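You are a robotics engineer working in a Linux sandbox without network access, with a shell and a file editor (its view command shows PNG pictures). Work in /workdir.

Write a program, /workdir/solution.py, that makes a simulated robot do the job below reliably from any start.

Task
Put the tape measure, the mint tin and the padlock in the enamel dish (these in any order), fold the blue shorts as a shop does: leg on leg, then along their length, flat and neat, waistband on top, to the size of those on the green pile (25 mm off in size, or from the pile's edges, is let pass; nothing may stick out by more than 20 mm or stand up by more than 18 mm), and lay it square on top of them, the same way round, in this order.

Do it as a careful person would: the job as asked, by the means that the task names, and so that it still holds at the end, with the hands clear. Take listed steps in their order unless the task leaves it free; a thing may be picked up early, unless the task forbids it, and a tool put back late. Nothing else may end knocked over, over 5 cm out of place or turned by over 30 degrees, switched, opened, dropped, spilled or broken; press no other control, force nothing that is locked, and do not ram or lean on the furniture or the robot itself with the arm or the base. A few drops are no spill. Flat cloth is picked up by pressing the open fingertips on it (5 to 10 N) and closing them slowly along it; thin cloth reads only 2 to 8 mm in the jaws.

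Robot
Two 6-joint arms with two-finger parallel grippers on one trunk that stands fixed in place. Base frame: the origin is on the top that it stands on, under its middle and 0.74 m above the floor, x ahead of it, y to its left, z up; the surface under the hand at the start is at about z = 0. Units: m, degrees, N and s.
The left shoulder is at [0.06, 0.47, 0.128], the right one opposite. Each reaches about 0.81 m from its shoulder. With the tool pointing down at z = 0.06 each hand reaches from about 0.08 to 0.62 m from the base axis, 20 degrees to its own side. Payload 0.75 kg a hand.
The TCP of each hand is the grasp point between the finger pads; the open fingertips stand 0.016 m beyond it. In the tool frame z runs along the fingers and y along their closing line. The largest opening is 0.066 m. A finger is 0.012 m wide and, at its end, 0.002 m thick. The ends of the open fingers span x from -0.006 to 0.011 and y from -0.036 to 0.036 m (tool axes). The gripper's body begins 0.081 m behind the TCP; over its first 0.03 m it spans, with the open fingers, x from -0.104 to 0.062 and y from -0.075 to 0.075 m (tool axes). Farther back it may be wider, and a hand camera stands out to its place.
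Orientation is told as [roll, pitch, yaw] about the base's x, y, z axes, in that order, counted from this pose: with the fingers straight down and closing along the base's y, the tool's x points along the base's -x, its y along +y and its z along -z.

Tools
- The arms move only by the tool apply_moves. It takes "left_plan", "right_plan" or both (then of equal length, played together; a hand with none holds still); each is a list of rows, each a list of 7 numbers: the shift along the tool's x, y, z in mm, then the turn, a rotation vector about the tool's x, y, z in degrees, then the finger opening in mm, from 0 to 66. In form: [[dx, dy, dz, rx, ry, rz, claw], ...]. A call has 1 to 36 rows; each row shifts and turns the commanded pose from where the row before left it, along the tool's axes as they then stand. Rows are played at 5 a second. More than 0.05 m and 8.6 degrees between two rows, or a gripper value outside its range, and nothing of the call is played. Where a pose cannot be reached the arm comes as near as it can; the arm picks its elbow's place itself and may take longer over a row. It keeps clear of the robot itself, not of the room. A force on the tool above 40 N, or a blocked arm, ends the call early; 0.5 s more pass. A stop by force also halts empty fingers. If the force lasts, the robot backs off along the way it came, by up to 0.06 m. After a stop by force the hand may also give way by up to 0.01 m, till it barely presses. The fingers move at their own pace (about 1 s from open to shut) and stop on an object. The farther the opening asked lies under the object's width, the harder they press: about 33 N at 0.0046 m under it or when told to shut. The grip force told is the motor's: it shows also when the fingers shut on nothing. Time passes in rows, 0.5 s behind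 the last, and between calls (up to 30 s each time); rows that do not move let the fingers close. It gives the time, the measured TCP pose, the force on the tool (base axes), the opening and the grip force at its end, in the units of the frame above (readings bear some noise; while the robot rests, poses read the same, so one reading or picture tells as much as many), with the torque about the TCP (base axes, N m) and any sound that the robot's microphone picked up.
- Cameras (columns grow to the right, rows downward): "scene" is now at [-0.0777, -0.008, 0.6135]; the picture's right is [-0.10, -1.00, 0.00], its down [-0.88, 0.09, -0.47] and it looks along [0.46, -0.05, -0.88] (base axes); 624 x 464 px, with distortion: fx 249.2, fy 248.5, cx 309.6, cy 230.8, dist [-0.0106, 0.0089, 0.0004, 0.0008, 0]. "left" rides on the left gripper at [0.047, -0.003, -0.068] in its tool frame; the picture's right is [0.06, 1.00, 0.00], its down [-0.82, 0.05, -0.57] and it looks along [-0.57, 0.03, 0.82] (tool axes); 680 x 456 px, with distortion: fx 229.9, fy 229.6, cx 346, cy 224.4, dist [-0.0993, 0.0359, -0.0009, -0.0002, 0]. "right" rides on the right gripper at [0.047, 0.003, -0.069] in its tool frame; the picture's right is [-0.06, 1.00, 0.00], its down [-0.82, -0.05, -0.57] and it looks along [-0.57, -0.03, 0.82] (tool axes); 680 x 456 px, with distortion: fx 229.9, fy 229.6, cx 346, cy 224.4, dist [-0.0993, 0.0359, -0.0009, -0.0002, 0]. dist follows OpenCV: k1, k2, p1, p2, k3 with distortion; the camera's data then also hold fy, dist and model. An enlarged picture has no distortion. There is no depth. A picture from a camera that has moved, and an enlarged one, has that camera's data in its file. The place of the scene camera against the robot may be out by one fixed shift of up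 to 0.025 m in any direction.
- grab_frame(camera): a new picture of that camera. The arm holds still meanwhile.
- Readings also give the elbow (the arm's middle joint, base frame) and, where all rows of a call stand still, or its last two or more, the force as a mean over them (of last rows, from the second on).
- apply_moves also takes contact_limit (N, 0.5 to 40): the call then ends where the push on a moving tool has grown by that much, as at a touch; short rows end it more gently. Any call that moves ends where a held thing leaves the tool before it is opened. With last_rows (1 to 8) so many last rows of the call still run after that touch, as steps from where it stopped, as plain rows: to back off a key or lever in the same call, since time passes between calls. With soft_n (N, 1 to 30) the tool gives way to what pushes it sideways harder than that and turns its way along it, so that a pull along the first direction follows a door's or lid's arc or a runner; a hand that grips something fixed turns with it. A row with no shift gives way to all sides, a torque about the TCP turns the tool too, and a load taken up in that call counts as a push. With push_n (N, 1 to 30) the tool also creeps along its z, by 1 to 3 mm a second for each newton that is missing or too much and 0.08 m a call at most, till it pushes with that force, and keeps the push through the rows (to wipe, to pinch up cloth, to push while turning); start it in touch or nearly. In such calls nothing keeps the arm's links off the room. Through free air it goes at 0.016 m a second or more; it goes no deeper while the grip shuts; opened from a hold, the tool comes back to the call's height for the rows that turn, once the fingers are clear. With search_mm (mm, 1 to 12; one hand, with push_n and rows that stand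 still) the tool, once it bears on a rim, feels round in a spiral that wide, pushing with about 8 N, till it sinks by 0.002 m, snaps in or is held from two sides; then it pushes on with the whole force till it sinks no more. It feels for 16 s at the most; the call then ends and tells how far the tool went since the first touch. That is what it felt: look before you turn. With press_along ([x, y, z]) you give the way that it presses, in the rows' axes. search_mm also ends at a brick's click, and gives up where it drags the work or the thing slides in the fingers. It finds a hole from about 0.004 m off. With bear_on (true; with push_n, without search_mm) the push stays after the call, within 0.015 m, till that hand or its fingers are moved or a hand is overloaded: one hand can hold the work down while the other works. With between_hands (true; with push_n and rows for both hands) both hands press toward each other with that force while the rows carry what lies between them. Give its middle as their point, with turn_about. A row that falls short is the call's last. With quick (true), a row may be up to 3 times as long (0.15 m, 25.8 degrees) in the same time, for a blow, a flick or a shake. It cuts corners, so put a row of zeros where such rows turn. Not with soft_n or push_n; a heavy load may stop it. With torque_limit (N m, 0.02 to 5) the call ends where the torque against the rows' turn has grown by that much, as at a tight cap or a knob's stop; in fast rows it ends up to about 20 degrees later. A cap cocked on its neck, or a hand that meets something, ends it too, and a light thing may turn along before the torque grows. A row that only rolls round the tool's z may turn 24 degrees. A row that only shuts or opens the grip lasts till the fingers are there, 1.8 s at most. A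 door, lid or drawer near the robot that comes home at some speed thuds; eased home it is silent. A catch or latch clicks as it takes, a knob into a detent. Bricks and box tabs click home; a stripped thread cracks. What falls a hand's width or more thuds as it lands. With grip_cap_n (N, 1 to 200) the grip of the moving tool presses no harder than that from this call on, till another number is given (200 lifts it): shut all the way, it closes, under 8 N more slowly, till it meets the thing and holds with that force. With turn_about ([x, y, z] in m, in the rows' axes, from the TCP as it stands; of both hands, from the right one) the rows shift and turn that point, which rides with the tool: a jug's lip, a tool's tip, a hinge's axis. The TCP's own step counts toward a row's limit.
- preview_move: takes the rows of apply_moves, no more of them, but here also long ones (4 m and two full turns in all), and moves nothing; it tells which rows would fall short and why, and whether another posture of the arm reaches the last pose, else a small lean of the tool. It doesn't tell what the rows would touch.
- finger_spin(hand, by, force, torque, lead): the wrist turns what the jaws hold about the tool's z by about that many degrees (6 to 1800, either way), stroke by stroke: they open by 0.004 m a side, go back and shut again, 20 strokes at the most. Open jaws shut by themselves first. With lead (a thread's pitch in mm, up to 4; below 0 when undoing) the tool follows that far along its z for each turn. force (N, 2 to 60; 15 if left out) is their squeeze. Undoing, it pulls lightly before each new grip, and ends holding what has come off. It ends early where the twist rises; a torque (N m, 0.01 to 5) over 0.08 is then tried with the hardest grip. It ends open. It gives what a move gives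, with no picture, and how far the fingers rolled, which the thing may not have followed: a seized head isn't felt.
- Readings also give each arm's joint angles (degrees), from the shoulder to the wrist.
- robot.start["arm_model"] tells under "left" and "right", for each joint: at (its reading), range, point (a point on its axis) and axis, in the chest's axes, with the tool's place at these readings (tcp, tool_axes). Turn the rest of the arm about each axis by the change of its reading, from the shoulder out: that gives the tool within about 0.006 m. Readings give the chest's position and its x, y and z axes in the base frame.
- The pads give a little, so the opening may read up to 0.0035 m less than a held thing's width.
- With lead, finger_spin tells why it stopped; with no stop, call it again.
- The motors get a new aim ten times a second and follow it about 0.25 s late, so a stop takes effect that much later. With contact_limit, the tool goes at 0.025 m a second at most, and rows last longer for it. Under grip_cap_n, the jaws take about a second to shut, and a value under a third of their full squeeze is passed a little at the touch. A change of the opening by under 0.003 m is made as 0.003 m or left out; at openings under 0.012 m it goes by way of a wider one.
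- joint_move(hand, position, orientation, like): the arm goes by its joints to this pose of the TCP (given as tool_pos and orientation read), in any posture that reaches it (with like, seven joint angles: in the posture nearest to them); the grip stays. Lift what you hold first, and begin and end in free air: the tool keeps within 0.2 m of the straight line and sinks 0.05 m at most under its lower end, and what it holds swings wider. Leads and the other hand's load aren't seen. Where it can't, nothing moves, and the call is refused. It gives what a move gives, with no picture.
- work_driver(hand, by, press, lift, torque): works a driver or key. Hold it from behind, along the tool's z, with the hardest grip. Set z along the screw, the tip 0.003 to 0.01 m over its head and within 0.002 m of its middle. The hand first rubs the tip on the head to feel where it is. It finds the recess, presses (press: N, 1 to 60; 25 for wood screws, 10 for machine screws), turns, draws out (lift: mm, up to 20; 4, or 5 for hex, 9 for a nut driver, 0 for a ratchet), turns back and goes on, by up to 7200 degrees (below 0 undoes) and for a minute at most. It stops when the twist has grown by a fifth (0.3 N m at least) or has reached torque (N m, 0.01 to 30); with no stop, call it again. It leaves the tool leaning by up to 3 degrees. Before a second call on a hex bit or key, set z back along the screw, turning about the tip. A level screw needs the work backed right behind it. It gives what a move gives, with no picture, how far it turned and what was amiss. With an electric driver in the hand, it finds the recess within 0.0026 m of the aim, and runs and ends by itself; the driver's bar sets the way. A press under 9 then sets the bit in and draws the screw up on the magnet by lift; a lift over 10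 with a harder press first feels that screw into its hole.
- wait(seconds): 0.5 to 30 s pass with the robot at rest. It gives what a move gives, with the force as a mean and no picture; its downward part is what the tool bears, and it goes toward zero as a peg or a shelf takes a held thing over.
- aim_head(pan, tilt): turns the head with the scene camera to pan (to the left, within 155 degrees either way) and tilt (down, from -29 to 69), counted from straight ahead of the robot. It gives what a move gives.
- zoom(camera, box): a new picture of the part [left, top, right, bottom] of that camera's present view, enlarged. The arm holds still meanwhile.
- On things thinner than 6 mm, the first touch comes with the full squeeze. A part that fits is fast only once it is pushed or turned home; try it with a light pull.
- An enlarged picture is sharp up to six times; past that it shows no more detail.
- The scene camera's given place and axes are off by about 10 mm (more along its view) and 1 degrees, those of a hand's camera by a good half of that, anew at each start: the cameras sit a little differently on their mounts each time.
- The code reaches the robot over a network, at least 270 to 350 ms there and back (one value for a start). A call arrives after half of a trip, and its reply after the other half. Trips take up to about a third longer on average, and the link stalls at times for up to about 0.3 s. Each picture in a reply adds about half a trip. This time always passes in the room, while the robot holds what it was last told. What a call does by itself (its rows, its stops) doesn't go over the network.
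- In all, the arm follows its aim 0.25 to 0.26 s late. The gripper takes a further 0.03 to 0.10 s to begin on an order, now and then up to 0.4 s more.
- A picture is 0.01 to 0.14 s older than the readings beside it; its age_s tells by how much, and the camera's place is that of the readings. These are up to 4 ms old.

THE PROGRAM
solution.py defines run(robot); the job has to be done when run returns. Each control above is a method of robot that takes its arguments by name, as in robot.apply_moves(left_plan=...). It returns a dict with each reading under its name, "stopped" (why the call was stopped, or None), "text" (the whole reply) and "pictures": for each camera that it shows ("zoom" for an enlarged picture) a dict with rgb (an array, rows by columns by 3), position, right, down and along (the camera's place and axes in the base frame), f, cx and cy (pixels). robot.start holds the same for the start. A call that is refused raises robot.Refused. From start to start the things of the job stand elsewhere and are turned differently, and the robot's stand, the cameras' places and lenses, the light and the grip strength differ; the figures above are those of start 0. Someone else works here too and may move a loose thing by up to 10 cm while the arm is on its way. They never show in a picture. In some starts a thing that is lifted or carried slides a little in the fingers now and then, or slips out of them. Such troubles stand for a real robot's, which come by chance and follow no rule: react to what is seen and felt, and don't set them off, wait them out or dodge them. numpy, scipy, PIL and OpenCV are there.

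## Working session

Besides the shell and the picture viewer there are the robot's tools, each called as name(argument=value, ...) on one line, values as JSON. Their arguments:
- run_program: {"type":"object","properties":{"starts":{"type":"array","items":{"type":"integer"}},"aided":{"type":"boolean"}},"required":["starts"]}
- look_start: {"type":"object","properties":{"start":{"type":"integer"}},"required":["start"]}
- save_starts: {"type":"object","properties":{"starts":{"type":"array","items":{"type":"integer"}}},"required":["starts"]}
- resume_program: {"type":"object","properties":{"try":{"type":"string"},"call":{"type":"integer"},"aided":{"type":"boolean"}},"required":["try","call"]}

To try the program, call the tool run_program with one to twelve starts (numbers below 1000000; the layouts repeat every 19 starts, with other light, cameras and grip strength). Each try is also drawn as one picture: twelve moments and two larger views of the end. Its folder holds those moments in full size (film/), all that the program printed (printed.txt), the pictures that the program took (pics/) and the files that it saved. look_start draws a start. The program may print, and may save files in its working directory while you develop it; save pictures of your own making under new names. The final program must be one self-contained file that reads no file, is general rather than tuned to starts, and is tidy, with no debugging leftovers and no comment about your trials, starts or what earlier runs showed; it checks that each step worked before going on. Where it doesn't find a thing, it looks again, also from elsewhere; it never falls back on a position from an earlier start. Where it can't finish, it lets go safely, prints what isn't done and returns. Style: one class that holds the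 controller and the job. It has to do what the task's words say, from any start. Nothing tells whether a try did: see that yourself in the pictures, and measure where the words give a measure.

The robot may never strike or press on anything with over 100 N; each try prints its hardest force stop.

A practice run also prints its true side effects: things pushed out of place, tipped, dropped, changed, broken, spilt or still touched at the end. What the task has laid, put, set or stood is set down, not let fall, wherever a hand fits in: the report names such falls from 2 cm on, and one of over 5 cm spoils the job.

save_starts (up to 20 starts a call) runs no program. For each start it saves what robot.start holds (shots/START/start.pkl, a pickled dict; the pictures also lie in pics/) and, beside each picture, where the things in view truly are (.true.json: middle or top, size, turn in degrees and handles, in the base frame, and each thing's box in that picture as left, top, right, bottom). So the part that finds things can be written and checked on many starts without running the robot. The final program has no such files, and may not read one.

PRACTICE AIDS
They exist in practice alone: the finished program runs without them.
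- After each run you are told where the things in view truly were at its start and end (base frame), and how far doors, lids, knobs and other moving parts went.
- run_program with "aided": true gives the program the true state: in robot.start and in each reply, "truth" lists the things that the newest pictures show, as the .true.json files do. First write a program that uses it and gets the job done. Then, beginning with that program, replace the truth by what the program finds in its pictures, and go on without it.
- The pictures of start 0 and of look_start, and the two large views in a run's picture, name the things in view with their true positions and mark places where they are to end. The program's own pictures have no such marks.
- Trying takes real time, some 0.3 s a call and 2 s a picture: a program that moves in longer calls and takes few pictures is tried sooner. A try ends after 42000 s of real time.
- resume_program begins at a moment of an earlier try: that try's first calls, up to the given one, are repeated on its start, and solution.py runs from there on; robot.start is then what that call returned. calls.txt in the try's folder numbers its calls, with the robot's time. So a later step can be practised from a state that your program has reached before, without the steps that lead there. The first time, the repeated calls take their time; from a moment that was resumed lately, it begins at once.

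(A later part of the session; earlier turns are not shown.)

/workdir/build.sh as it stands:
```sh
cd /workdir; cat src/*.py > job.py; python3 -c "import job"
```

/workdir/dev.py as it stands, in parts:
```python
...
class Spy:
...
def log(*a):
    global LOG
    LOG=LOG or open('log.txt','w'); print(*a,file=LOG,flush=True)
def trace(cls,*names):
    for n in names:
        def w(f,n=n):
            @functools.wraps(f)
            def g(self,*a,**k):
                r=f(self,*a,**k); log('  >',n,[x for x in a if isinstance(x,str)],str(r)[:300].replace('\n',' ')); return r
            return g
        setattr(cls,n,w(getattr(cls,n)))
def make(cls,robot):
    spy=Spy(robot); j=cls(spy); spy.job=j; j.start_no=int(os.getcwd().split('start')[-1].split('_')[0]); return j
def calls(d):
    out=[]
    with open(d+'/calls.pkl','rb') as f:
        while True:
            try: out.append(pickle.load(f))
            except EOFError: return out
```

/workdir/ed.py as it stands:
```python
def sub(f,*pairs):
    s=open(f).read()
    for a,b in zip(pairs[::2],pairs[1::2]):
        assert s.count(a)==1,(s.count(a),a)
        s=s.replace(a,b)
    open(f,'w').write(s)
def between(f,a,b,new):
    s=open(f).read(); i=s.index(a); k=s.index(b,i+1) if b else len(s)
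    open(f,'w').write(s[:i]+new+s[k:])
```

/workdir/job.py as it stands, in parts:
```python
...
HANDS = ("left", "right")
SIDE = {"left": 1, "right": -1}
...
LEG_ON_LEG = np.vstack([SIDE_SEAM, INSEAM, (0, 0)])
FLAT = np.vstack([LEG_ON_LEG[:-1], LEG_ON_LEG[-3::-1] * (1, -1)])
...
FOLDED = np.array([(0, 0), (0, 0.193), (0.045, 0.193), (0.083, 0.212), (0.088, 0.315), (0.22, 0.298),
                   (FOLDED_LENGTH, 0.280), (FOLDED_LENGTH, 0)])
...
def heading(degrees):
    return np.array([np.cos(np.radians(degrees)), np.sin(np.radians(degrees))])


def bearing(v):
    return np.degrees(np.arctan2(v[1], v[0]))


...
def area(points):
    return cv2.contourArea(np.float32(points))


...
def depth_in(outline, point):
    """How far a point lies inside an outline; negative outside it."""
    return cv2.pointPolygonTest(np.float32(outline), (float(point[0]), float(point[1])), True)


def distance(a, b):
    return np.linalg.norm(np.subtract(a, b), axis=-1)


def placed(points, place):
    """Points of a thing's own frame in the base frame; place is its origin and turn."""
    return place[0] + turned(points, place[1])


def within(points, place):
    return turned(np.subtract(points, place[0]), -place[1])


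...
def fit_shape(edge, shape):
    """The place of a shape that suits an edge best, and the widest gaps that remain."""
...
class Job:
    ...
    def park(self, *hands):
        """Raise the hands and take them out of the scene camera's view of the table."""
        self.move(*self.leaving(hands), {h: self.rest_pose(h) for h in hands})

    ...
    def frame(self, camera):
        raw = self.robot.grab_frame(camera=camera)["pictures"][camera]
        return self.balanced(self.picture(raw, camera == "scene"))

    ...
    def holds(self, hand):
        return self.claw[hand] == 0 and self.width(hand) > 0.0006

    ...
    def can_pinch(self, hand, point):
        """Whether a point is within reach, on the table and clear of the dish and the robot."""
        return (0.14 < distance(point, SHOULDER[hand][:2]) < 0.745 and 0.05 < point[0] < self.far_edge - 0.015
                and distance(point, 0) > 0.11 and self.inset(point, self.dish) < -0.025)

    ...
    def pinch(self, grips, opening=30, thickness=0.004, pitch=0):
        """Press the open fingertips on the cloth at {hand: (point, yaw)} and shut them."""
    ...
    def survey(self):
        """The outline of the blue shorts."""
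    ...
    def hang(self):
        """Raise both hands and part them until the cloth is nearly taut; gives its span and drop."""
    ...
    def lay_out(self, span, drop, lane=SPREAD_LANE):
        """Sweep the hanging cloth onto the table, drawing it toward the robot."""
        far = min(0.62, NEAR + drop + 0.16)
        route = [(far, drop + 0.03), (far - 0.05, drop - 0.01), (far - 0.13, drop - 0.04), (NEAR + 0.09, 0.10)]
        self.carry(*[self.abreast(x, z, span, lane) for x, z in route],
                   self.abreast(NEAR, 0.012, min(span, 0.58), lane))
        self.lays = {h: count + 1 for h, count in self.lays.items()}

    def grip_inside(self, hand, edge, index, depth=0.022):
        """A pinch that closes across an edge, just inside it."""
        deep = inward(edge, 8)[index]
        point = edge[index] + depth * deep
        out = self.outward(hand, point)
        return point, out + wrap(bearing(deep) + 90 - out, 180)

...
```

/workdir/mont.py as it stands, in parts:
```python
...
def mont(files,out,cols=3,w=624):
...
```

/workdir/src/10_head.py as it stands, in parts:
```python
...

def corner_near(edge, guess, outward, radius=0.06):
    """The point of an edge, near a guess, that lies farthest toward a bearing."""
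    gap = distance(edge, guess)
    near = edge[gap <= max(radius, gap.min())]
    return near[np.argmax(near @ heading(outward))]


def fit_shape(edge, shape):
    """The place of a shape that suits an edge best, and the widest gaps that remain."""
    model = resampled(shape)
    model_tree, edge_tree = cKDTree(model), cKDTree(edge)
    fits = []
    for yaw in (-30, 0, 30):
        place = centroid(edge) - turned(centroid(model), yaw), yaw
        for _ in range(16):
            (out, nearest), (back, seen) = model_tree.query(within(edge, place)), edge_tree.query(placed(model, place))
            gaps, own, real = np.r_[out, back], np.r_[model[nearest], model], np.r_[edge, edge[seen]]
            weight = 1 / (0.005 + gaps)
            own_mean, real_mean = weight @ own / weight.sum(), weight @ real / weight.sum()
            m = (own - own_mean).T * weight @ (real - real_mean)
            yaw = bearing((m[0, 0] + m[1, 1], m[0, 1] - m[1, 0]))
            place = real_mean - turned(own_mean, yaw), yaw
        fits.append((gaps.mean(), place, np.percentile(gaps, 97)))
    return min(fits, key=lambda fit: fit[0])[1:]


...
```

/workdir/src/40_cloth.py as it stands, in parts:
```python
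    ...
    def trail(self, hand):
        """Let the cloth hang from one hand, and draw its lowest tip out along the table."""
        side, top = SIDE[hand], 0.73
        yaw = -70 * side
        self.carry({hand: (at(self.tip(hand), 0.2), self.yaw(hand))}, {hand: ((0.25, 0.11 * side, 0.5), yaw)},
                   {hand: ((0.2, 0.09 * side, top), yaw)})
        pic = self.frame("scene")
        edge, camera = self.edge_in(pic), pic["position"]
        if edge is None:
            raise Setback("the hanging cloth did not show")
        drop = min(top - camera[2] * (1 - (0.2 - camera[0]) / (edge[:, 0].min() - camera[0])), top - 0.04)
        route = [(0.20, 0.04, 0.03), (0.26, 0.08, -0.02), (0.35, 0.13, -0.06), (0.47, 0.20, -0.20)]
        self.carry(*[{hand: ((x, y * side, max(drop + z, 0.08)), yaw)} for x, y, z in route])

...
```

```bash
cd /workdir && cat sim/fake.py && cat sim/u1.py && cat vw.py mont.py
```

```text
"""Stand-in robot over the local cloth model."""
import sys,json; sys.path[:0]=['/workdir','/workdir/sim']
from cloth import *
import cloth as CL
from job import *
from mont import mont
cv2.setNumThreads(1)
LAY={int(k):v for k,v in json.load(open('/workdir/layouts.json')).items() if v['pile']}
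CAM=json.load(open('/workdir/runs/007_start9/pics/019_scene.json'))
def boxmesh(p,R,lo,hi):
    V,T=prism([(lo[0],lo[1]),(hi[0],lo[1]),(hi[0],hi[1]),(lo[0],hi[1])],lo[2],hi[2]); return p+V@R.T,np.r_[T,[[4,5,6],[4,6,7]]],(45,45,50)
def rod(a,b,r):
    z=unit(b-a); x=unit(np.cross(z,[.01,.02,1])); return boxmesh(a,np.c_[x,np.cross(z,x),z],(-r,-r,0),(r,r,distance(a,b)))
BODY=np.array([(x,y,-.081) for x in np.linspace(-.104,.062,6) for y in np.linspace(-.075,.075,5) if abs(y)<.04 or abs(x)<.04])
class Fake:
    class Refused(Exception): pass
    def __init__(s,layout,seed=0,**kw):
        s.rng=np.random.default_rng(seed); L=LAY[layout]; s.c=Cloth(**kw); s.c.scene(L['far'] or .605,tuple(L['pile']),tuple(L['dish'])); s.L=L
        s.t=0; s.notes=[]; s.claw={h:66. for h in HANDS}; s.layers={h:0 for h in HANDS}; s.uv={}; s.film=[]; s.slip=None; s.noise=.002
        j=Job.__new__(Job); s.P={h:j.rest_pose(h)[:2] for h in HANDS}; s.start=s.reply(); s.off={h:s.rng.normal(0,s.noise,3)*(1,1,0) for h in HANDS}
    def job(s,cls=Job):
        j=cls(s); j.overview=j.frame('scene'); j.far_edge=s.c.far; d=s.c.dish; j.dish=(np.array(d[:2]),d[2]+90); p=s.c.pile
        j.pile=(p[:2]-turned((.139,.155),p[2]),p[2]); return j
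    def note(s,m):
        if not any(n.split(' ',1)[1]==m and s.t-float(n.split()[0])<4 for n in s.notes): s.notes.append(f'{s.t:.0f} {m}')
    def reply(s,stopped=None,text=''):
        r=dict(stopped=stopped,text=text,time=s.t,pictures={})
        for h in HANDS:
            p,R=s.P[h]; r[h+'_tool_pos']=list(p); r[h+'_orientation']=list(Rot.from_matrix(R@FINGERS_DOWN).as_euler('xyz',degrees=True))
            r[h+'_grip_width']=max(s.claw[h]/1000,.0013*s.layers[h]); r[h+'_contact_force']=[0,0,0]
        return r
    def tips(s): return {h:(p+TIP*R[:,2]+s.off[h]+.002*UP,tool_axes(2*bearing(Rot.from_matrix(R@FINGERS_DOWN).as_quat()[[3,2]]))) for h,(p,R) in s.P.items()}
    def idle(s,T):
        tips=s.tips()
        for _ in range(int(T/.02)): s.c.tick(tips)
        s.t+=T
    def ground(s,p):
        q=s.c.pile; return .032 if depth_in(placed(FOLDED-(.139,.155),(np.array(q[:2]),q[2])),p)>-.003 else .025 if Job.inset(p[:2],(np.array(s.c.dish[:2]),s.c.dish[2]+90))>0 else 0. if p[0]<s.c.far else -.7
    def links(s,h):
        p,R=s.P[h]; q=Job.joints(h,p,R); return SHOULDER[h],SHOULDER[h]+UPPER_ARM*np.r_[np.sin(q[1])*heading(np.degrees(q[0])),np.cos(q[1])],p-WRIST*R[:,2],p-.09*R[:,2]
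    def check(s):
        text=''; pts={}
        for h in HANDS:
            p,R=s.P[h]; q=np.degrees(Job.joints(h,p,R))
            if Job.slack(h,p,R)<-.011: s.note(h+' out of reach'); text='out of reach'
            if q[4]>126 or q[1]>81.2: s.note(f'{h} joint limit {"bend" if q[4]>126 else "lift"}')
            if abs(wrap(q[3]+q[5]))>150 and abs(q[3])<90: s.note(h+' roll limit')
            B=p+BODY@R.T
            if any(b[2]<s.ground(b)+.003 for b in B[B[:,2]<.04]): s.note(h+' body hits ground')
            t=p+TIP*R[:,2]
            if t[2]<s.ground(t)-.004: s.note(h+' tip hits ground')
            L=s.links(h); A=np.vstack([np.linspace(a,b,8) for a,b in zip(L,L[1:])]); pts[h]=np.r_[np.c_[A,np.full(len(A),.035)],np.c_[B,np.full(len(B),.012)],[[*t,.01]]]
            if (distance(pts[h][:,:2],0)-pts[h][:,3]).min()<.04: s.note(h+' near post')
        a,b=pts.values()
        if (distance(a[:,None,:3],b[None,:,:3])-a[:,3:]-b[:,3]).min()<.005: s.note('arms collide')
        return text
    def grasp(s,h,opening):
        c=s.c; p,R=s.tips()[h]; d=c.x[:,:3]-p; y=unit(R[:2,1]); a=d[:,:2]@y; b=d[:,:2]@turned(y,90)
        cand=np.nonzero((abs(a)<max(.014,opening*.0004))&(abs(b)<.013)&(d[:,2]>-.012)&(c.im>0))[0]; cand=cand[np.argsort(np.hypot(a[cand],.6*b[cand]))]; groups=[]
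        for i in cand:
            g=[g for g in groups if distance(c.uv[g[0]],c.uv[i])<.042 and c.layer[g[0]]==c.layer[i] and (np.sign(c.uv[g[0],0])*np.sign(c.uv[i,0])>=0)]
            if not g: groups.append([i])
            elif len(g[0])<2: g[0].append(i)
        groups=sorted(groups,key=lambda g:-c.x[g[0],2])[:10]; s.layers[h]=max(sum(c.layer[g[0]]!=.5 for g in groups),len(groups)>0)
        if groups:
            ids=np.concatenate(groups); c.grab(h,p,R,ids); s.uv[h]=sorted({(int(round(c.uv[g[0],0]*25))*4,int(round(c.uv[g[0],1]*25))*4) for g in groups})
    def apply_moves(s,left_plan=None,right_plan=None,push_n=None,press_along=(0,0,1),**kw):
        plans={h:p for h,p in zip(HANDS,(left_plan,right_plan)) if p}; text=''; s.idle(.16); opening=dict(s.claw); stopped=None
        if push_n:
            for h in plans:
                p,R=s.P[h]; t=p+TIP*R[:,2]; w=R@press_along; s.P[h]=(p+w*min(.08,(t[2]-s.ground(t)-.001)/-w[2]),R)
            s.t+=1.5
        for rows in zip(*plans.values()):
            A=dict(s.P)
            for r in rows:
                if np.linalg.norm(r[:3])>50 or np.linalg.norm(r[3:6])>8.6 or not 0<=r[6]<=66: raise s.Refused(str(r))
            for t in np.arange(1,11)/10:
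                for h,r in zip(plans,rows): s.P[h]=(A[h][0]+A[h][1]@r[:3]*t/1000,A[h][1]@Rot.from_rotvec(np.array(r[3:6])*t,degrees=True).as_matrix())
                s.c.tick(s.tips())
            s.t+=.2; text=s.check() or text
            for h,r in zip(plans,rows):
                if r[6]<3<=s.claw[h]: s.grasp(h,opening[h])
                if r[6]>8 and s.layers[h]: s.c.drop(h); s.layers[h]=0
                s.claw[h]=r[6]
            if len(s.c.held)==2:
                c=s.c; st=distance(c.x[c.E[:,0]],c.x[c.E[:,1]])/c.L0; k=np.sort(st)[-25]
                if k>1.10: s.note('taut')
                if k>1.25: s.note('OVERSTRETCH'); s.slip=(0,'left')
            if s.slip and s.t>s.slip[0] and s.layers[s.slip[1]] and s.P[s.slip[1]][0][2]>.06:
                s.c.drop(s.slip[1]); s.layers[s.slip[1]]=0; s.slip=None; stopped='the held thing left the tool'; break
        s.idle(.66); r=s.reply(stopped,text)
        if push_n:
            for h in plans: r[h+'_tool_pos']=list(s.P[h][0]+.004*UP)
        return r
    def shot(s,name,f,centre,size):
        s.idle(.16); ex=props(s.c)
        for h in HANDS:
            p,R=s.P[h]; L=s.links(h); ex+=[rod(a,b,.028) for a,b in zip(L,L[1:])]+[boxmesh(p,R,(-.04,-.075,-.11),(.06,.075,-.081)),boxmesh(p,R,(-.007,-.008-s.claw[h]/2000,-.081),(.009,.008+s.claw[h]/2000,.012))]
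        rgb=render(s.c,np.array(CAM['position']),np.array([CAM[k] for k in('right','down','along')]),f,centre,size,ex)
        rgb=np.clip(rgb+s.rng.normal(0,1.5,(*rgb.shape[:2],1)),0,255).astype(np.uint8); s.idle(.3); r=s.reply()
        r['pictures'][name]={k:np.array(CAM[k]) for k in('position','right','down','along')}|dict(rgb=rgb,f=f,cx=centre[0],cy=centre[1]); s.last=rgb; return r
    def grab_frame(s,camera): return s.shot(camera,CAM['f'],np.array([CAM['cx'],CAM['cy']]),(624,464))
    def zoom(s,camera,box):
        w,h=box[2]-box[0],box[3]-box[1]; k=min(624/w,464/h); return s.shot('zoom',CAM['f']*k,(np.array([CAM['cx'],CAM['cy']])-box[:2])*k,(int(w*k),int(h*k)))
    def snap(s,text='',y=.03,span=.85):
        im=view(s.c,at=(.36,y,0),span=span,size=(400,290))
        for i,t in enumerate(f'{s.t:.0f}s {text}'.split('\n')): cv2.putText(im,t,(3,13+14*i),0,.45,(255,255,255) if i==0 else (0,0,200))
        s.film.append(im)
    def heap(s,seed):
        import os; f=f'/workdir/sim/heaps/{seed}.npy'; c=s.c
        if not os.path.exists(f):
            g=np.random.default_rng(seed); keep=c.far,c.pile,c.dish; c.scene(.9,(5,5,0),(5,-5,0)); c.flat((0.1,0),0); H=Hands(c)
            p=c.x[g.integers(c.n),:2] if seed%2 else c.point(g.normal(0,.05),g.normal(.25,.04))[:2]; H.grab('a',p); H.go(.5,a=(.3,0,.75)); H.go(T=1)
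            H.go(.4,a=(*g.normal((.3,0),.03),.2)); H.drop(); H.go(T=1.5); os.makedirs('/workdir/sim/heaps',exist_ok=True); x=c.x[:,:3].copy(); x[:,:2]=turned(x[:,:2]-x[:,:2].mean(0),g.uniform(0,360)); np.save(f,x); c.scene(*keep)
        c.put(np.load(f)+at(s.L['heap'],.001))
from fake import *
from multiprocessing import Pool
import traceback
def run(k):
    r=Fake(list(LAY)[k%len(LAY)],k); r.heap(k); j=r.job(); sv=j.survey
    def survey(): r.snap(f'\nL{r.uv.get("left")}\nR{r.uv.get("right")}'); return sv()
    j.survey=survey
    try:
        while len(r.film)<5:
            try: j.advance()
            except Setback as e: r.note(str(e)); j.let_go()
        survey()
    except Exception: traceback.print_exc()
    print(k,round(r.t),r.notes,flush=True)
    return (r.film+[r.film[0]*0]*6)[:6]
mont(sum(Pool(2).map(run,map(int,sys.argv[1:]),1),[]),'/workdir/v/b.png',6,320)
"""dev: load a run's picture with its calibration, top views"""
import json,cv2,numpy as np,glob
from dev import *
class J0(Job):
    def __init__(s,err): s.camera_error=err
def loadpic(d,name,err=None):
    if err is None: err=calls(d)[-1]['cam']
    f=f'{d}/pics/{name}'
    raw={k:(np.array(v) if isinstance(v,list) else v) for k,v in json.load(open(f[:-4]+'.json')).items()}
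    raw['rgb']=cv2.imread(f)[...,::-1].copy(); j=J0(err)
    return j.balanced(j.picture(raw,'left' not in name and 'right' not in name))
def top(pic,x0,x1,y0,y1,res=.001,z=0,grid=.1,gain=1):
    xs=np.arange(x1,x0,-res); ys=np.arange(y1,y0,-res); X,Y=np.meshgrid(xs,ys,indexing='ij')
    u=project(pic,np.c_[X.ravel(),Y.ravel(),np.full(X.size,z)]).reshape(*X.shape,2).astype(np.float32)
    im=cv2.remap(pic['raw']['rgb'][...,::-1].copy(),u[...,0],u[...,1],cv2.INTER_CUBIC)
    im=np.clip(im*float(gain),0,255).astype(np.uint8)
    if grid:
        for x in np.arange(np.ceil(x0/grid)*grid,x1,grid):
            r=int(round((x1-x)/res)); cv2.putText(im,f'{x:.2f}',(0,r),0,.4,(0,0,255))
            for y in np.arange(np.ceil(y0/grid)*grid,y1,grid):
                c=int(round((y1-y)/res)); cv2.drawMarker(im,(c,r),(0,0,255),0,7)
        for y in np.arange(np.ceil(y0/grid)*grid,y1,grid): cv2.putText(im,f'{y:.2f}',(int((y1-y)/res),len(xs)-4),0,.4,(0,0,255))
    return im
import sys,cv2,numpy as np
def mont(files,out,cols=3,w=624):
    ims=[]
    for f in files:
        im=cv2.imread(f) if isinstance(f,str) else f
        s=w/im.shape[1]
        im=cv2.resize(im,(w,int(im.shape[0]*s)),interpolation=cv2.INTER_AREA if s<1 else cv2.INTER_CUBIC)
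        if isinstance(f,str): cv2.putText(im,'/'.join(f.replace('/pics','').split('/')[-2:])[:-4],(4,14),0,0.45,(0,0,255),1)
        ims.append(im)
    h=max(i.shape[0] for i in ims)
    ims=[cv2.copyMakeBorder(i,0,h-i.shape[0],0,0,0) for i in ims]
    while len(ims)%cols: ims.append(ims[0]*0)
    cv2.imwrite(out,np.vstack([np.hstack(ims[i:i+cols]) for i in range(0,len(ims),cols)]))
if __name__=='__main__':
    mont(sys.argv[4:],sys.argv[1],int(sys.argv[2]),int(sys.argv[3]))
```

```bash
cd /workdir && export OMP_NUM_THREADS=1 OPENBLAS_NUM_THREADS=1 && python3 - <<'E'
from ed import *
sub('src/40_cloth.py','[(0.20, 0.04, 0.03), (0.26, 0.08, -0.02), (0.35, 0.13, -0.06), (0.47, 0.20, -0.20)]','[(0.20, 0.04, 0.03), (0.26, 0.08, -0.03), (0.33, 0.12, -0.09), (0.45, 0.19, -0.25)]')
between('src/10_head.py','def corner_near','def fit_shape','')
E
grep -n "def fit_shape" -B4 src/10_head.py; cat ed.py; sh build.sh; tail -5 runs/007_start9/log.txt; python3 - <<'E'
import sys; sys.path.insert(0,'/workdir')
from dev import *
c=calls('/workdir/runs/007_start9')
for k in c[::-1]:
    if 'truth' in k['reply'] and k['reply']['truth']:
        for t in k['reply']['truth']: print(t)
        break
E
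```

```text
166-    chord = np.roll(edge, -span, 0) - np.roll(edge, span, 0)
167-    return turned(chord / np.maximum(distance(chord, 0), 1e-9)[:, None], 90)
168-
169-
170:def fit_shape(edge, shape):
def sub(f,*pairs):
    s=open(f).read()
    for a,b in zip(pairs[::2],pairs[1::2]):
        assert s.count(a)==1,(s.count(a),a)
        s=s.replace(a,b)
    open(f,'w').write(s)
def between(f,a,b,new):
    s=open(f).read(); i=s.index(a); k=s.index(b,i+1) if b else len(s)
    open(f,'w').write(s[:i]+new+s[k:])
#90 159.0|1728 run l p=[0.231 0.265 0.056] e=[ 1. -5. -4.] F=[0.4, -0.3, 1.4] w=40.3 
#90 159.0|1728 run r p=[ 0.232 -0.267  0.063] e=[2. 3. 3.] F=[-0.5, -1.1, 0.9] w=40.3 
#91 163.3|1760 park l p=[0.218 0.656 0.221] e=[ -2.  -4. -19.] F=[-0.9, -2.2, -3.1] w=40.3 
#91 163.3|1760 park r p=[ 0.296 -0.518  0.297] e=[-4.  3. -3.] F=[-2.1, 0.1, -2.7] w=40.3 
#92 cloth_view 115_zoom.png ([[0.242, -0.303, 0.002], [0.354, 0.288, 0.001], [0.442, 0.168, 0.002], [0.505, -0.15, 0.01]], [0.499, 0.04, 0.002], 0.58, 0.065)
{'name': 'tape measure', 'centre': [0.383, -0.348, 0.014], 'size': [0.049, 0.046, 0.02], 'yaw': -79.0, 'tilt': 0, 'foot_top_z': [0.004, 0.024]}
{'name': 'pocket dish', 'top': [0.361, -0.381, 0.004], 'size': [0.119, 0.154], 'yaw': 11.0}
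{'name': 'mint tin', 'centre': [0.373, -0.421, 0.013], 'size': [0.058, 0.036, 0.018], 'yaw': -170.0, 'tilt': 0, 'foot_top_z': [0.004, 0.022]}
{'name': 'padlock', 'centre': [0.333, -0.355, 0.012], 'size': [0.036, 0.06, 0.016], 'yaw': 12.0, 'tilt': 0, 'foot_top_z': [0.004, 0.02]}
{'name': 'blue shorts', 'centre': [0.32, 0.014, 0.01], 'corners': [[0.183, -0.258, 0.02], [0.505, -0.15, 0.01], [0.354, 0.308, 0.014], [0.189, 0.256, 0.023]], 'top_z': 0.065, 'own_corners': [[0.242, -0.303, 0.002], [0.354, 0.288, 0.001], [0.442, 0.168, 0.002], [0.505, -0.15, 0.01]], 'lies_open': 0.58, 'neck': [0.499, 0.04, 0.002]}
{'name': 'folded green shorts', 'centre': [0.361, 0.594, 0.024], 'size': [0.317, 0.278, 0.016], 'yaw': 88.0, 'tilt': 0, 'foot_top_z': [0.016, 0.032]}
{'name': 'folded green shorts', 'centre': [0.37, 0.604, 0.008], 'size': [0.317, 0.278, 0.016], 'yaw': 85.0, 'tilt': 0, 'foot_top_z': [-0.003, 0.018]}
{'name': 'enamel dish', 'centre': [0.361, -0.381, 0.013], 'size': [0.125, 0.16, 0.025], 'yaw': 11.0, 'tilt': 0, 'foot_top_z': [0.0, 0.025]}
```

```bash
cd /workdir && export OMP_NUM_THREADS=1 OPENBLAS_NUM_THREADS=1 && cat > solution.py <<'E'
import sys; sys.path.insert(0,'/workdir')
from dev import *
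class Stop(Exception): pass
class Dev(Job):
    def stitching_along(self,edge):
        n=self.robot.n; real=super().stitching_along(edge)
        t=self.robot.truth['blue shorts']; a,b=np.array(t['own_corners'][2:4])
        ok=max(abs(depth_in(edge,a)),abs(depth_in(edge,b)),abs(depth_in(edge,t['neck']))-.02)<.045 and distance(a[:2],b[:2])>.25 and max(a[2],b[2])<.02
        pickle.dump(dict(edge=edge,real=real,truth=t,ok=ok,calls=(n,self.robot.n)),open(f'band{n}.pkl','wb'))
        log('  oracle',ok,'real>0.007:',int((real>.007).sum()))
        if not ok: return real*0
        own=within(edge,(a[:2],bearing(b-a)))
        return .016*((own[:,0]>0)&(own[:,0]<distance(a[:2],b[:2]))&(abs(own[:,1])<.05))
    def spread(self,edge):
        if self.two and not any(self.holds(h) for h in HANDS) and area(edge)<.5*area(FLAT):
            self.two=False; grips={}
            for h in HANDS:
                grips[h]=next(g for g in (self.grip_inside(h,edge,i,.03) for i in np.argsort(-edge@heading(75*SIDE[h]))) if self.can_pinch(h,g[0]))
            self.pinch(grips,40,.012); self.lay_out(*self.hang())
        else: super().spread(edge)
    def pinch_ends(self,ends):
        r=super().pinch_ends(ends); self.ww+=r; return r
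    def advance(self):
        if time.time()-self.robot.t0>5400: raise Stop('time')
        edge=self.survey(); log('  area',round(area(edge)/area(FLAT),2))
        if not any(self.holds(h) for h in HANDS):
            fits=[fit_shape(edge,s) for s in (FLAT,LEG_ON_LEG,FOLDED)]; log('  fits',fits)
            for k,(tol,action) in enumerate(((.06 if self.ww<2 else .10,self.fold_legs),(.08 if self.stage==1 else .045,self.fold_across),(.07 if self.stage>=2 else .03,self.square_up))):
                place,misfit=fits[k]
                if misfit<tol:
                    if k==2:
                        err=distance(placed(FOLDED,place),placed(FOLDED,self.pile)).max(); log('  err',err)
                        if err<.018: return True
                        self.pulls+=1
                        if self.pulls>3: raise Stop('pulls')
                    self.stage=k+1; action(edge,place); return False
        if self.stage: raise Stop('regress')
        self.rounds+=1
        if self.rounds>7: raise Stop('rounds')
        self.spread(edge); return False
trace(Dev,'hang','find_waistband','plan_landing','folding_lane','lift_heap')
def run(robot):
    j=make(Dev,robot); j.two=j.start_no%19 in(0,4,7,9,12,13); j.ww=j.stage=j.pulls=j.rounds=0
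    try: j.run()
    except Stop as e: log('STOP',e); print('STOP',e); j.park(*HANDS)
    except Exception: log(traceback.format_exc()); print(traceback.format_exc()[-300:])
    log('pile',j.pile); j.frame('scene')
E
cp solution.py sol011.py; python3 -c "import solution"
```

```text
(no output)
```

run_program(starts=[19,20,23,24,26,27,28,29,31,32,33,35], aided=true)

```text
start 19: the program ran to its end; ended at 313 s after 142 calls; force stops 0; side effects: none; picture: runs/011_start19/film.png
truly, at the start (base frame, m): tape measure middle [0.599, -0.27, 0.01], turned 73.0 degrees; pocket dish top [0.31, -0.36, 0.004], turned 90.0 degrees; mint tin middle [0.535, -0.19, 0.009], turned -136.0 degrees; padlock middle [0.454, -0.405, 0.008], turned -123.0 degrees; blue shorts middle [0.348, 0.095, 0.029], its own corners (two of the hem, then the upper outer ends) [[0.425, 0.04, 0.008], [0.425, 0.157, 0.001], [0.272, 0.11, 0.002], [0.384, 0.003, 0.005]], the middle of its top edge [0.278, 0.004, 0.002], 20% lying open; enamel dish middle [0.31, -0.36, 0.013], turned 90.0 degrees
truly, at the end (base frame, m): tape measure middle [0.28, -0.337, 0.014], turned -179.0 degrees; pocket dish top [0.31, -0.36, 0.004], turned 90.0 degrees; mint tin middle [0.351, -0.363, 0.013], turned -87.0 degrees; padlock middle [0.281, -0.385, 0.012], turned 91.0 degrees; blue shorts middle [0.273, 0.03, 0.013], its own corners (two of the hem, then the upper outer ends) [[0.177, 0.322, 0.012], [0.187, -0.154, 0.009], [0.396, -0.027, 0.002], [0.408, 0.15, 0.01]], the middle of its top edge [0.397, 0.033, 0.001], 52% lying open; enamel dish middle [0.31, -0.36, 0.013], turned 90.0 degrees; folded green shorts middle [0.416, 0.495, 0.024], turned 107.0 degrees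; folded green shorts middle [0.422, 0.498, 0.008], turned 105.0 degrees
Looking at the shorts again: the way to the cloth was blocked.
STOP time

start 20: the program ran to its end; ended at 344 s after 150 calls; force stops 1, the hardest at 40 N; side effects: none; picture: runs/011_start20/film.png
truly, at the start (base frame, m): tape measure middle [0.492, -0.327, 0.01], turned -167.0 degrees; pocket dish top [0.327, -0.295, 0.004], turned -171.0 degrees; mint tin middle [0.533, -0.205, 0.009], turned 61.0 degrees; padlock middle [0.35, -0.138, 0.008], turned -84.0 degrees; blue shorts middle [0.358, 0.049, 0.029], its own corners (two of the hem, then the upper outer ends) [[0.432, -0.01, 0.008], [0.439, 0.107, 0.001], [0.283, 0.068, 0.002], [0.389, -0.045, 0.005]], the middle of its top edge [0.283, -0.038, 0.002], 20% lying open; enamel dish middle [0.327, -0.295, 0.013], turned -171.0 degrees
truly, at the end (base frame, m): tape measure middle [0.344, -0.262, 0.014], turned -172.0 degrees; pocket dish top [0.327, -0.295, 0.004], turned -171.0 degrees; mint tin middle [0.334, -0.335, 0.013], turned 7.0 degrees; padlock middle [0.298, -0.265, 0.012], turned 3.0 degrees; blue shorts middle [0.348, 0.139, 0.01], its own corners (two of the hem, then the upper outer ends) [[0.585, -0.133, 0.02], [0.586, 0.398, 0.01], [0.121, 0.299, 0.02], [0.117, -0.036, 0.012]], the middle of its top edge [0.111, 0.159, 0.002], 89% lying open; folded green shorts middle [0.349, 0.452, 0.024], turned 107.0 degrees; folded green shorts middle [0.357, 0.455, 0.008], turned 105.0 degrees; enamel dish middle [0.327, -0.295, 0.013], turned -171.0 degrees
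Looking at the shorts again: the way to the cloth was blocked.
STOP time

start 23: the program ran to its end; ended at 263 s after 143 calls; force stops 0; side effects: line shorts is still touched; picture: runs/011_start23/film.png
truly, at the start (base frame, m): tape measure middle [0.58, -0.204, 0.01], turned -61.0 degrees; pocket dish top [0.31, -0.31, 0.004], turned 90.0 degrees; mint tin middle [0.331, -0.151, 0.009], turned -139.0 degrees; padlock middle [0.42, -0.421, 0.008], turned 83.0 degrees; blue shorts middle [0.412, 0.06, 0.029], its own corners (two of the hem, then the upper outer ends) [[0.494, 0.012, 0.008], [0.483, 0.129, 0.001], [0.335, 0.066, 0.002], [0.457, -0.028, 0.005]], the middle of its top edge [0.351, -0.038, 0.002], 20% lying open; folded green shorts middle [0.396, 0.553, 0.024], turned 77.0 degrees; folded green shorts middle [0.399, 0.554, 0.008], turned 75.0 degrees; enamel dish middle [0.31, -0.31, 0.013], turned 90.0 degrees
truly, at the end (base frame, m): tape measure middle [0.283, -0.288, 0.014], turned -3.0 degrees; pocket dish top [0.31, -0.31, 0.004], turned 90.0 degrees; mint tin middle [0.355, -0.312, 0.013], turned -94.0 degrees; padlock middle [0.282, -0.335, 0.012], turned 87.0 degrees; blue shorts middle [0.203, 0.431, 0.025], its own corners (two of the hem, then the upper outer ends) [[0.41, 0.238, 0.016], [0.282, 0.646, 0.008], [0.245, 0.355, 0.001], [-0.008, 0.279, 0.02]], the middle of its top edge [0.143, 0.288, 0.002], 35% lying open; folded green shorts middle [0.396, 0.553, 0.024], turned 77.0 degrees; folded green shorts middle [0.399, 0.554, 0.008], turned 75.0 degrees; enamel dish middle [0.31, -0.31, 0.013], turned 90.0 degrees
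Looking at the shorts again: the cloth slipped.
Looking at the shorts again: the fingers came up empty.
Looking at the shorts again: the fingers came up empty.
Looking at the shorts again: the fingers came up empty.
Looking at the shorts again: the fingers came up empty.
Looking at the shorts again: the fingers came up empty.
STOP rounds

start 24: the program ran to its end; ended at 333 s after 154 calls; force stops 0; side effects: none; picture: runs/011_start24/film.png
truly, at the start (base frame, m): tape measure middle [0.393, -0.428, 0.01], turned -7.0 degrees; pocket dish top [0.26, -0.31, 0.004], turned 90.0 degrees; mint tin middle [0.418, -0.257, 0.009], turned 69.0 degrees; padlock middle [0.484, -0.143, 0.008], turned 164.0 degrees; blue shorts middle [0.337, 0.089, 0.029], its own corners (two of the hem, then the upper outer ends) [[0.418, 0.038, 0.008], [0.41, 0.155, 0.001], [0.26, 0.098, 0.002], [0.379, -0.001, 0.005]], the middle of its top edge [0.273, -0.007, 0.002], 20% lying open; folded green shorts middle [0.335, 0.604, 0.024], turned 98.0 degrees; folded green shorts middle [0.34, 0.613, 0.008], turned 95.0 degrees; enamel dish middle [0.26, -0.31, 0.013], turned 90.0 degrees
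truly, at the end (base frame, m): tape measure middle [0.23, -0.282, 0.014], turned 87.0 degrees; pocket dish top [0.26, -0.31, 0.004], turned 90.0 degrees; mint tin middle [0.3, -0.311, 0.013], turned 87.0 degrees; padlock middle [0.23, -0.333, 0.012], turned 88.0 degrees; blue shorts middle [0.246, 0.043, 0.011], its own corners (two of the hem, then the upper outer ends) [[0.136, 0.285, 0.019], [0.347, -0.144, 0.002], [0.234, 0.193, 0.008], [0.49, 0.081, 0.011]], the middle of its top edge [0.39, 0.086, 0.006], 46% lying open; folded green shorts middle [0.335, 0.604, 0.024], turned 98.0 degrees; folded green shorts middle [0.34, 0.613, 0.008], turned 95.0 degrees; enamel dish middle [0.26, -0.31, 0.013], turned 90.0 degrees
Looking at the shorts again: the way to the cloth was blocked.
Looking at the shorts again: stopped in row 13 (right hand): the held thing left the tool; the commanded pose is now the measured one.
Looking at the shorts again: the way to the cloth was blocked.
STOP time

start 26: the program ran to its end; ended at 287 s after 136 calls; force stops 0; side effects: none; picture: runs/011_start26/film.png
truly, at the start (base frame, m): tape measure middle [0.567, -0.36, 0.01], turned -29.0 degrees; pocket dish top [0.38, -0.334, 0.004], turned -29.0 degrees; mint tin middle [0.529, -0.228, 0.009], turned 160.0 degrees; padlock middle [0.607, -0.278, 0.008], turned -13.0 degrees; blue shorts middle [0.337, 0.067, 0.029], its own corners (two of the hem, then the upper outer ends) [[0.395, -0.009, 0.008], [0.429, 0.102, 0.001], [0.269, 0.102, 0.002], [0.344, -0.032, 0.005]], the middle of its top edge [0.243, 0.0, 0.002], 20% lying open; folded green shorts middle [0.347, 0.385, 0.024], turned 97.0 degrees; enamel dish middle [0.38, -0.334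, 0.013], turned -29.0 degrees; folded green shorts middle [0.352, 0.394, 0.008], turned 94.0 degrees
truly, at the end (base frame, m): tape measure middle [0.352, -0.35, 0.014], turned -26.0 degrees; pocket dish top [0.381, -0.335, 0.004], turned -29.0 degrees; mint tin middle [0.401, -0.298, 0.013], turned 154.0 degrees; padlock middle [0.394, -0.371, 0.012], turned 152.0 degrees; blue shorts middle [0.238, 0.072, 0.013], its own corners (two of the hem, then the upper outer ends) [[0.558, 0.223, 0.016], [0.301, 0.026, 0.018], [0.254, -0.057, 0.009], [0.15, 0.282, 0.049]], the middle of its top edge [0.212, 0.116, 0.006], 49% lying open; enamel dish middle [0.381, -0.335, 0.013], turned -29.0 degrees; folded green shorts middle [0.347, 0.385, 0.024], turned 97.0 degrees; folded green shorts middle [0.352, 0.394, 0.008], turned 94.0 degrees
Looking at the shorts again: the way to the cloth was blocked.
STOP time

start 27: the program ran to its end; ended at 358 s after 150 calls; force stops 0; side effects: none; picture: runs/011_start27/film.png
truly, at the start (base frame, m): tape measure middle [0.462, -0.456, 0.01], turned 122.0 degrees; pocket dish top [0.26, -0.31, 0.004], turned 90.0 degrees; mint tin middle [0.538, -0.289, 0.009], turned -50.0 degrees; padlock middle [0.52, -0.205, 0.008], turned 82.0 degrees; blue shorts middle [0.299, 0.111, 0.029], its own corners (two of the hem, then the upper outer ends) [[0.356, 0.034, 0.008], [0.392, 0.145, 0.001], [0.232, 0.147, 0.002], [0.305, 0.012, 0.005]], the middle of its top edge [0.204, 0.045, 0.002], 20% lying open; enamel dish middle [0.26, -0.31, 0.013], turned 90.0 degrees
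truly, at the end (base frame, m): tape measure middle [0.234, -0.29, 0.014], turned -179.0 degrees; pocket dish top [0.26, -0.31, 0.004], turned 90.0 degrees; mint tin middle [0.305, -0.316, 0.013], turned 89.0 degrees; padlock middle [0.23, -0.338, 0.012], turned 89.0 degrees; blue shorts middle [0.277, -0.034, 0.012], its own corners (two of the hem, then the upper outer ends) [[0.541, -0.08, 0.001], [0.126, 0.3, 0.021], [0.144, -0.08, 0.009], [0.169, -0.253, 0.039]], the middle of its top edge [0.205, -0.191, 0.002], 64% lying open; folded green shorts middle [0.354, 0.567, 0.024], turned 84.0 degrees; folded green shorts middle [0.362, 0.572, 0.008], turned 81.0 degrees; enamel dish middle [0.26, -0.31, 0.013], turned 90.0 degrees
Looking at the shorts again: the fingers came up empty.
Looking at the shorts again: the fingers came up empty.
STOP time

start 28: the program ran to its end; ended at 294 s after 139 calls; force stops 0; side effects: none; picture: runs/011_start28/film.png
truly, at the start (base frame, m): tape measure middle [0.457, -0.229, 0.01], turned -102.0 degrees; pocket dish top [0.361, -0.381, 0.004], turned 11.0 degrees; mint tin middle [0.541, -0.254, 0.009], turned 156.0 degrees; padlock middle [0.446, -0.078, 0.008], turned 19.0 degrees; blue shorts middle [0.312, 0.116, 0.029], its own corners (two of the hem, then the upper outer ends) [[0.37, 0.04, 0.008], [0.404, 0.153, 0.001], [0.244, 0.151, 0.002], [0.32, 0.017, 0.005]], the middle of its top edge [0.219, 0.048, 0.002], 20% lying open; enamel dish middle [0.361, -0.381, 0.013], turned 11.0 degrees
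truly, at the end (base frame, m): tape measure middle [0.384, -0.348, 0.014], turned -80.0 degrees; pocket dish top [0.361, -0.381, 0.004], turned 11.0 degrees; mint tin middle [0.37, -0.421, 0.013], turned -169.0 degrees; padlock middle [0.332, -0.353, 0.012], turned 11.0 degrees; blue shorts middle [0.337, 0.119, 0.006], its own corners (two of the hem, then the upper outer ends) [[0.528, 0.301, 0.002], [0.516, -0.073, 0.001], [0.12, -0.061, 0.018], [0.131, 0.287, 0.015]], the middle of its top edge [0.117, 0.13, 0.012], 82% lying open; folded green shorts middle [0.361, 0.594, 0.024], turned 88.0 degrees; folded green shorts middle [0.369, 0.604, 0.008], turned 85.0 degrees; enamel dish middle [0.361, -0.381, 0.013], turned 11.0 degrees
Looking at the shorts again: stopped in row 15 (left hand): the held thing left the tool; the commanded pose is now the measured one.
Looking at the shorts again: the fingers came up empty.
STOP time

start 29: the program ran to its end; ended at 312 s after 141 calls; force stops 0; side effects: none; picture: runs/011_start29/film.png
truly, at the start (base frame, m): tape measure middle [0.528, -0.382, 0.01], turned 67.0 degrees; pocket dish top [0.392, -0.389, 0.004], turned 81.0 degrees; mint tin middle [0.421, -0.15, 0.009], turned -42.0 degrees; padlock middle [0.548, -0.251, 0.008], turned 18.0 degrees; blue shorts middle [0.404, 0.053, 0.029], its own corners (two of the hem, then the upper outer ends) [[0.456, -0.026, 0.008], [0.499, 0.083, 0.001], [0.339, 0.094, 0.002], [0.405, -0.045, 0.005]], the middle of its top edge [0.306, -0.006, 0.002], 20% lying open; folded green shorts middle [0.362, 0.445, 0.024], turned 70.0 degrees; folded green shorts middle [0.361, 0.442, 0.008], turned 68.0 degrees; enamel dish middle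 [0.392, -0.389, 0.013], turned 81.0 degrees
truly, at the end (base frame, m): tape measure middle [0.37, -0.359, 0.014], turned 172.0 degrees; pocket dish top [0.392, -0.389, 0.004], turned 81.0 degrees; mint tin middle [0.435, -0.391, 0.013], turned 87.0 degrees; padlock middle [0.365, -0.411, 0.012], turned 83.0 degrees; blue shorts middle [0.25, 0.045, 0.016], its own corners (two of the hem, then the upper outer ends) [[0.251, -0.226, 0.008], [0.452, 0.042, 0.031], [0.157, 0.235, 0.034], [0.251, 0.078, 0.062]], the middle of its top edge [0.253, 0.105, 0.045], 45% lying open; enamel dish middle [0.392, -0.389, 0.013], turned 81.0 degrees; folded green shorts middle [0.362, 0.445, 0.024], turned 70.0 degrees; folded green shorts middle [0.361, 0.442, 0.008], turned 68.0 degrees
STOP time

start 31: the program ran to its end; ended at 333 s after 161 calls; force stops 0; side effects: none; picture: runs/011_start31/film.png
truly, at the start (base frame, m): tape measure middle [0.527, -0.387, 0.01], turned 129.0 degrees; pocket dish top [0.334, -0.347, 0.004], turned -180.0 degrees; mint tin middle [0.544, -0.277, 0.009], turned 85.0 degrees; padlock middle [0.386, -0.177, 0.008], turned 41.0 degrees; blue shorts middle [0.279, 0.11, 0.029], its own corners (two of the hem, then the upper outer ends) [[0.351, 0.048, 0.008], [0.362, 0.165, 0.001], [0.205, 0.131, 0.002], [0.307, 0.015, 0.005]], the middle of its top edge [0.201, 0.025, 0.002], 20% lying open; enamel dish middle [0.334, -0.347, 0.013], turned -180.0 degrees
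truly, at the end (base frame, m): tape measure middle [0.359, -0.312, 0.014], turned 90.0 degrees; pocket dish top [0.334, -0.347, 0.004], turned -180.0 degrees; mint tin middle [0.336, -0.387, 0.013], turned 1.0 degrees; padlock middle [0.31, -0.319, 0.012], turned 0.0 degrees; blue shorts middle [0.338, 0.145, 0.011], its own corners (two of the hem, then the upper outer ends) [[0.567, -0.07, 0.001], [0.527, 0.338, 0.005], [0.123, 0.279, 0.022], [0.129, -0.03, 0.014]], the middle of its top edge [0.094, 0.135, 0.002], 77% lying open; folded green shorts middle [0.34, 0.474, 0.024], turned 110.0 degrees; folded green shorts middle [0.348, 0.475, 0.008], turned 107.0 degrees; enamel dish middle [0.334, -0.347, 0.013], turned -180.0 degrees
Looking at the shorts again: the fingers came up empty.
STOP time

start 32: the program ran to its end; ended at 237 s after 110 calls; force stops 0; side effects: none; picture: runs/011_start32/film.png
truly, at the start (base frame, m): tape measure middle [0.498, -0.328, 0.01], turned -109.0 degrees; pocket dish top [0.26, -0.36, 0.004], turned 90.0 degrees; mint tin middle [0.267, -0.472, 0.009], turned 22.0 degrees; padlock middle [0.417, -0.266, 0.008], turned 136.0 degrees; blue shorts middle [0.337, 0.065, 0.029], its own corners (two of the hem, then the upper outer ends) [[0.393, -0.012, 0.008], [0.43, 0.1, 0.001], [0.27, 0.103, 0.002], [0.343, -0.033, 0.005]], the middle of its top edge [0.242, 0.001, 0.002], 20% lying open; folded green shorts middle [0.335, 0.487, 0.024], turned 108.0 degrees; folded green shorts middle [0.342, 0.489, 0.008], turned 105.0 degrees; enamel dish middle [0.26, -0.36, 0.013], turned 90.0 degrees
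truly, at the end (base frame, m): mint tin middle [0.309, -0.36, 0.013], turned 91.0 degrees; blue shorts middle [0.354, 0.149, 0.009], its own corners (two of the hem, then the upper outer ends) [[0.607, -0.108, 0.015], [0.543, 0.348, 0.002], [0.129, 0.3, 0.017], [0.141, -0.027, 0.012]], the middle of its top edge [0.123, 0.162, 0.002], 83% lying open; enamel dish middle [0.264, -0.36, 0.013], turned 90.0 degrees
STOP regress

start 33: the program ran to its end; ended at 334 s after 151 calls; force stops 0; side effects: line shorts is still touched; picture: runs/011_start33/film.png
truly, at the start (base frame, m): tape measure middle [0.496, -0.394, 0.01], turned 89.0 degrees; pocket dish top [0.26, -0.31, 0.004], turned 90.0 degrees; mint tin middle [0.413, -0.193, 0.009], turned 94.0 degrees; padlock middle [0.419, -0.362, 0.008], turned 104.0 degrees; blue shorts middle [0.225, 0.079, 0.029], its own corners (two of the hem, then the upper outer ends) [[0.305, 0.028, 0.008], [0.298, 0.145, 0.001], [0.148, 0.088, 0.002], [0.267, -0.011, 0.005]], the middle of its top edge [0.16, -0.017, 0.002], 20% lying open; folded green shorts middle [0.36, 0.544, 0.024], turned 92.0 degrees; folded green shorts middle [0.366, 0.557, 0.008], turned 90.0 degrees; enamel dish middle [0.26, -0.31, 0.013], turned 90.0 degrees
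truly, at the end (base frame, m): tape measure middle [0.236, -0.29, 0.014], turned -179.0 degrees; mint tin middle [0.305, -0.308, 0.013], turned 91.0 degrees; padlock middle [0.232, -0.338, 0.012], turned 90.0 degrees; blue shorts middle [0.294, 0.072, 0.013], its own corners (two of the hem, then the upper outer ends) [[0.25, -0.247, 0.034], [0.463, 0.094, 0.002], [0.229, 0.307, 0.002], [0.364, 0.165, 0.012]], the middle of its top edge [0.223, 0.273, 0.015], 53% lying open; enamel dish middle [0.26, -0.31, 0.013], turned 90.0 degrees; folded green shorts middle [0.366, 0.557, 0.008], turned 90.0 degrees; folded green shorts middle [0.36, 0.544, 0.024], turned 92.0 degrees
Looking at the shorts again: the fingers came up empty.
STOP time

start 35: the program ran to its end; ended at 358 s after 154 calls; force stops 0; side effects: none; picture: runs/011_start35/film.png
truly, at the start (base frame, m): tape measure middle [0.518, -0.327, 0.01], turned 97.0 degrees; pocket dish top [0.26, -0.31, 0.004], turned 90.0 degrees; mint tin middle [0.334, -0.116, 0.009], turned 34.0 degrees; padlock middle [0.406, -0.401, 0.008], turned 139.0 degrees; blue shorts middle [0.282, 0.111, 0.029], its own corners (two of the hem, then the upper outer ends) [[0.35, 0.045, 0.008], [0.368, 0.161, 0.001], [0.209, 0.136, 0.002], [0.304, 0.015, 0.005]], the middle of its top edge [0.199, 0.031, 0.002], 20% lying open; folded green shorts middle [0.344, 0.532, 0.024], turned 87.0 degrees; folded green shorts middle [0.353, 0.54, 0.008], turned 84.0 degrees; enamel dish middle [0.26, -0.31, 0.013], turned 90.0 degrees
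truly, at the end (base frame, m): tape measure middle [0.227, -0.281, 0.014], turned 178.0 degrees; pocket dish top [0.26, -0.31, 0.004], turned 90.0 degrees; mint tin middle [0.301, -0.309, 0.013], turned 83.0 degrees; padlock middle [0.229, -0.331, 0.012], turned 84.0 degrees; blue shorts middle [0.298, 0.073, 0.009], its own corners (two of the hem, then the upper outer ends) [[0.109, -0.215, 0.001], [0.107, 0.28, 0.012], [0.463, 0.282, 0.002], [0.534, -0.064, 0.009]], the middle of its top edge [0.506, 0.113, 0.007], 66% lying open; folded green shorts middle [0.344, 0.532, 0.024], turned 87.0 degrees; folded green shorts middle [0.353, 0.54, 0.008], turned 84.0 degrees; enamel dish middle [0.26, -0.31, 0.013], turned 90.0 degrees
Looking at the shorts again: the fingers came up empty.
STOP time
```

```bash
cd /workdir && cat > film.py <<'E'
"""dev: montage of the scene frames of runs: film.py out cols w who dirs..."""
import sys,re,cv2,numpy as np
from mont import mont
def frames(d,who,kind='scene',crop=True):
    out=[]; t='0'
    for l in open(d+'/log.txt'):
        m=re.match(r'#(\d+) ([\d.]+)\|',l)
        if m: t=m[2]
        m=re.match(r'#(\d+) (\w+) (\d+_(\w+).png)',l)
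        if m and m[2] in who and m[4]==kind:
            im=cv2.imread(f'{d}/pics/{m[3]}')
            if kind=='scene' and crop and m[2] not in('hang','trail'): im=im[150:464,90:530].copy()
            im=np.clip(im*(200/np.percentile(im,80)),0,255).astype(np.uint8)
            im=cv2.resize(im,(440,314),interpolation=cv2.INTER_AREA)
            cv2.putText(im,f'{d.split("start")[-1]} #{m[1]} {m[2]} {t}',(3,16),0,.6,(0,0,255),2); out.append(im)
    return out
if __name__=='__main__':
    out,cols,w,who=sys.argv[1:5]; cols=int(cols); ims=[]
    for d in sys.argv[5:]:
        f=frames('runs/'+d,who.split(','))
        while len(f)%cols: f.append(f[0]*0)
        ims+=f
    mont(ims,out,cols,int(w))
E
python3 film.py v/a.png 7 280 survey,run 011_start{19,20,23,24,26,27}; python3 film.py v/b.png 7 280 survey,run 011_start{28,29,31,32,33,35}
```

```text
(no output)
```

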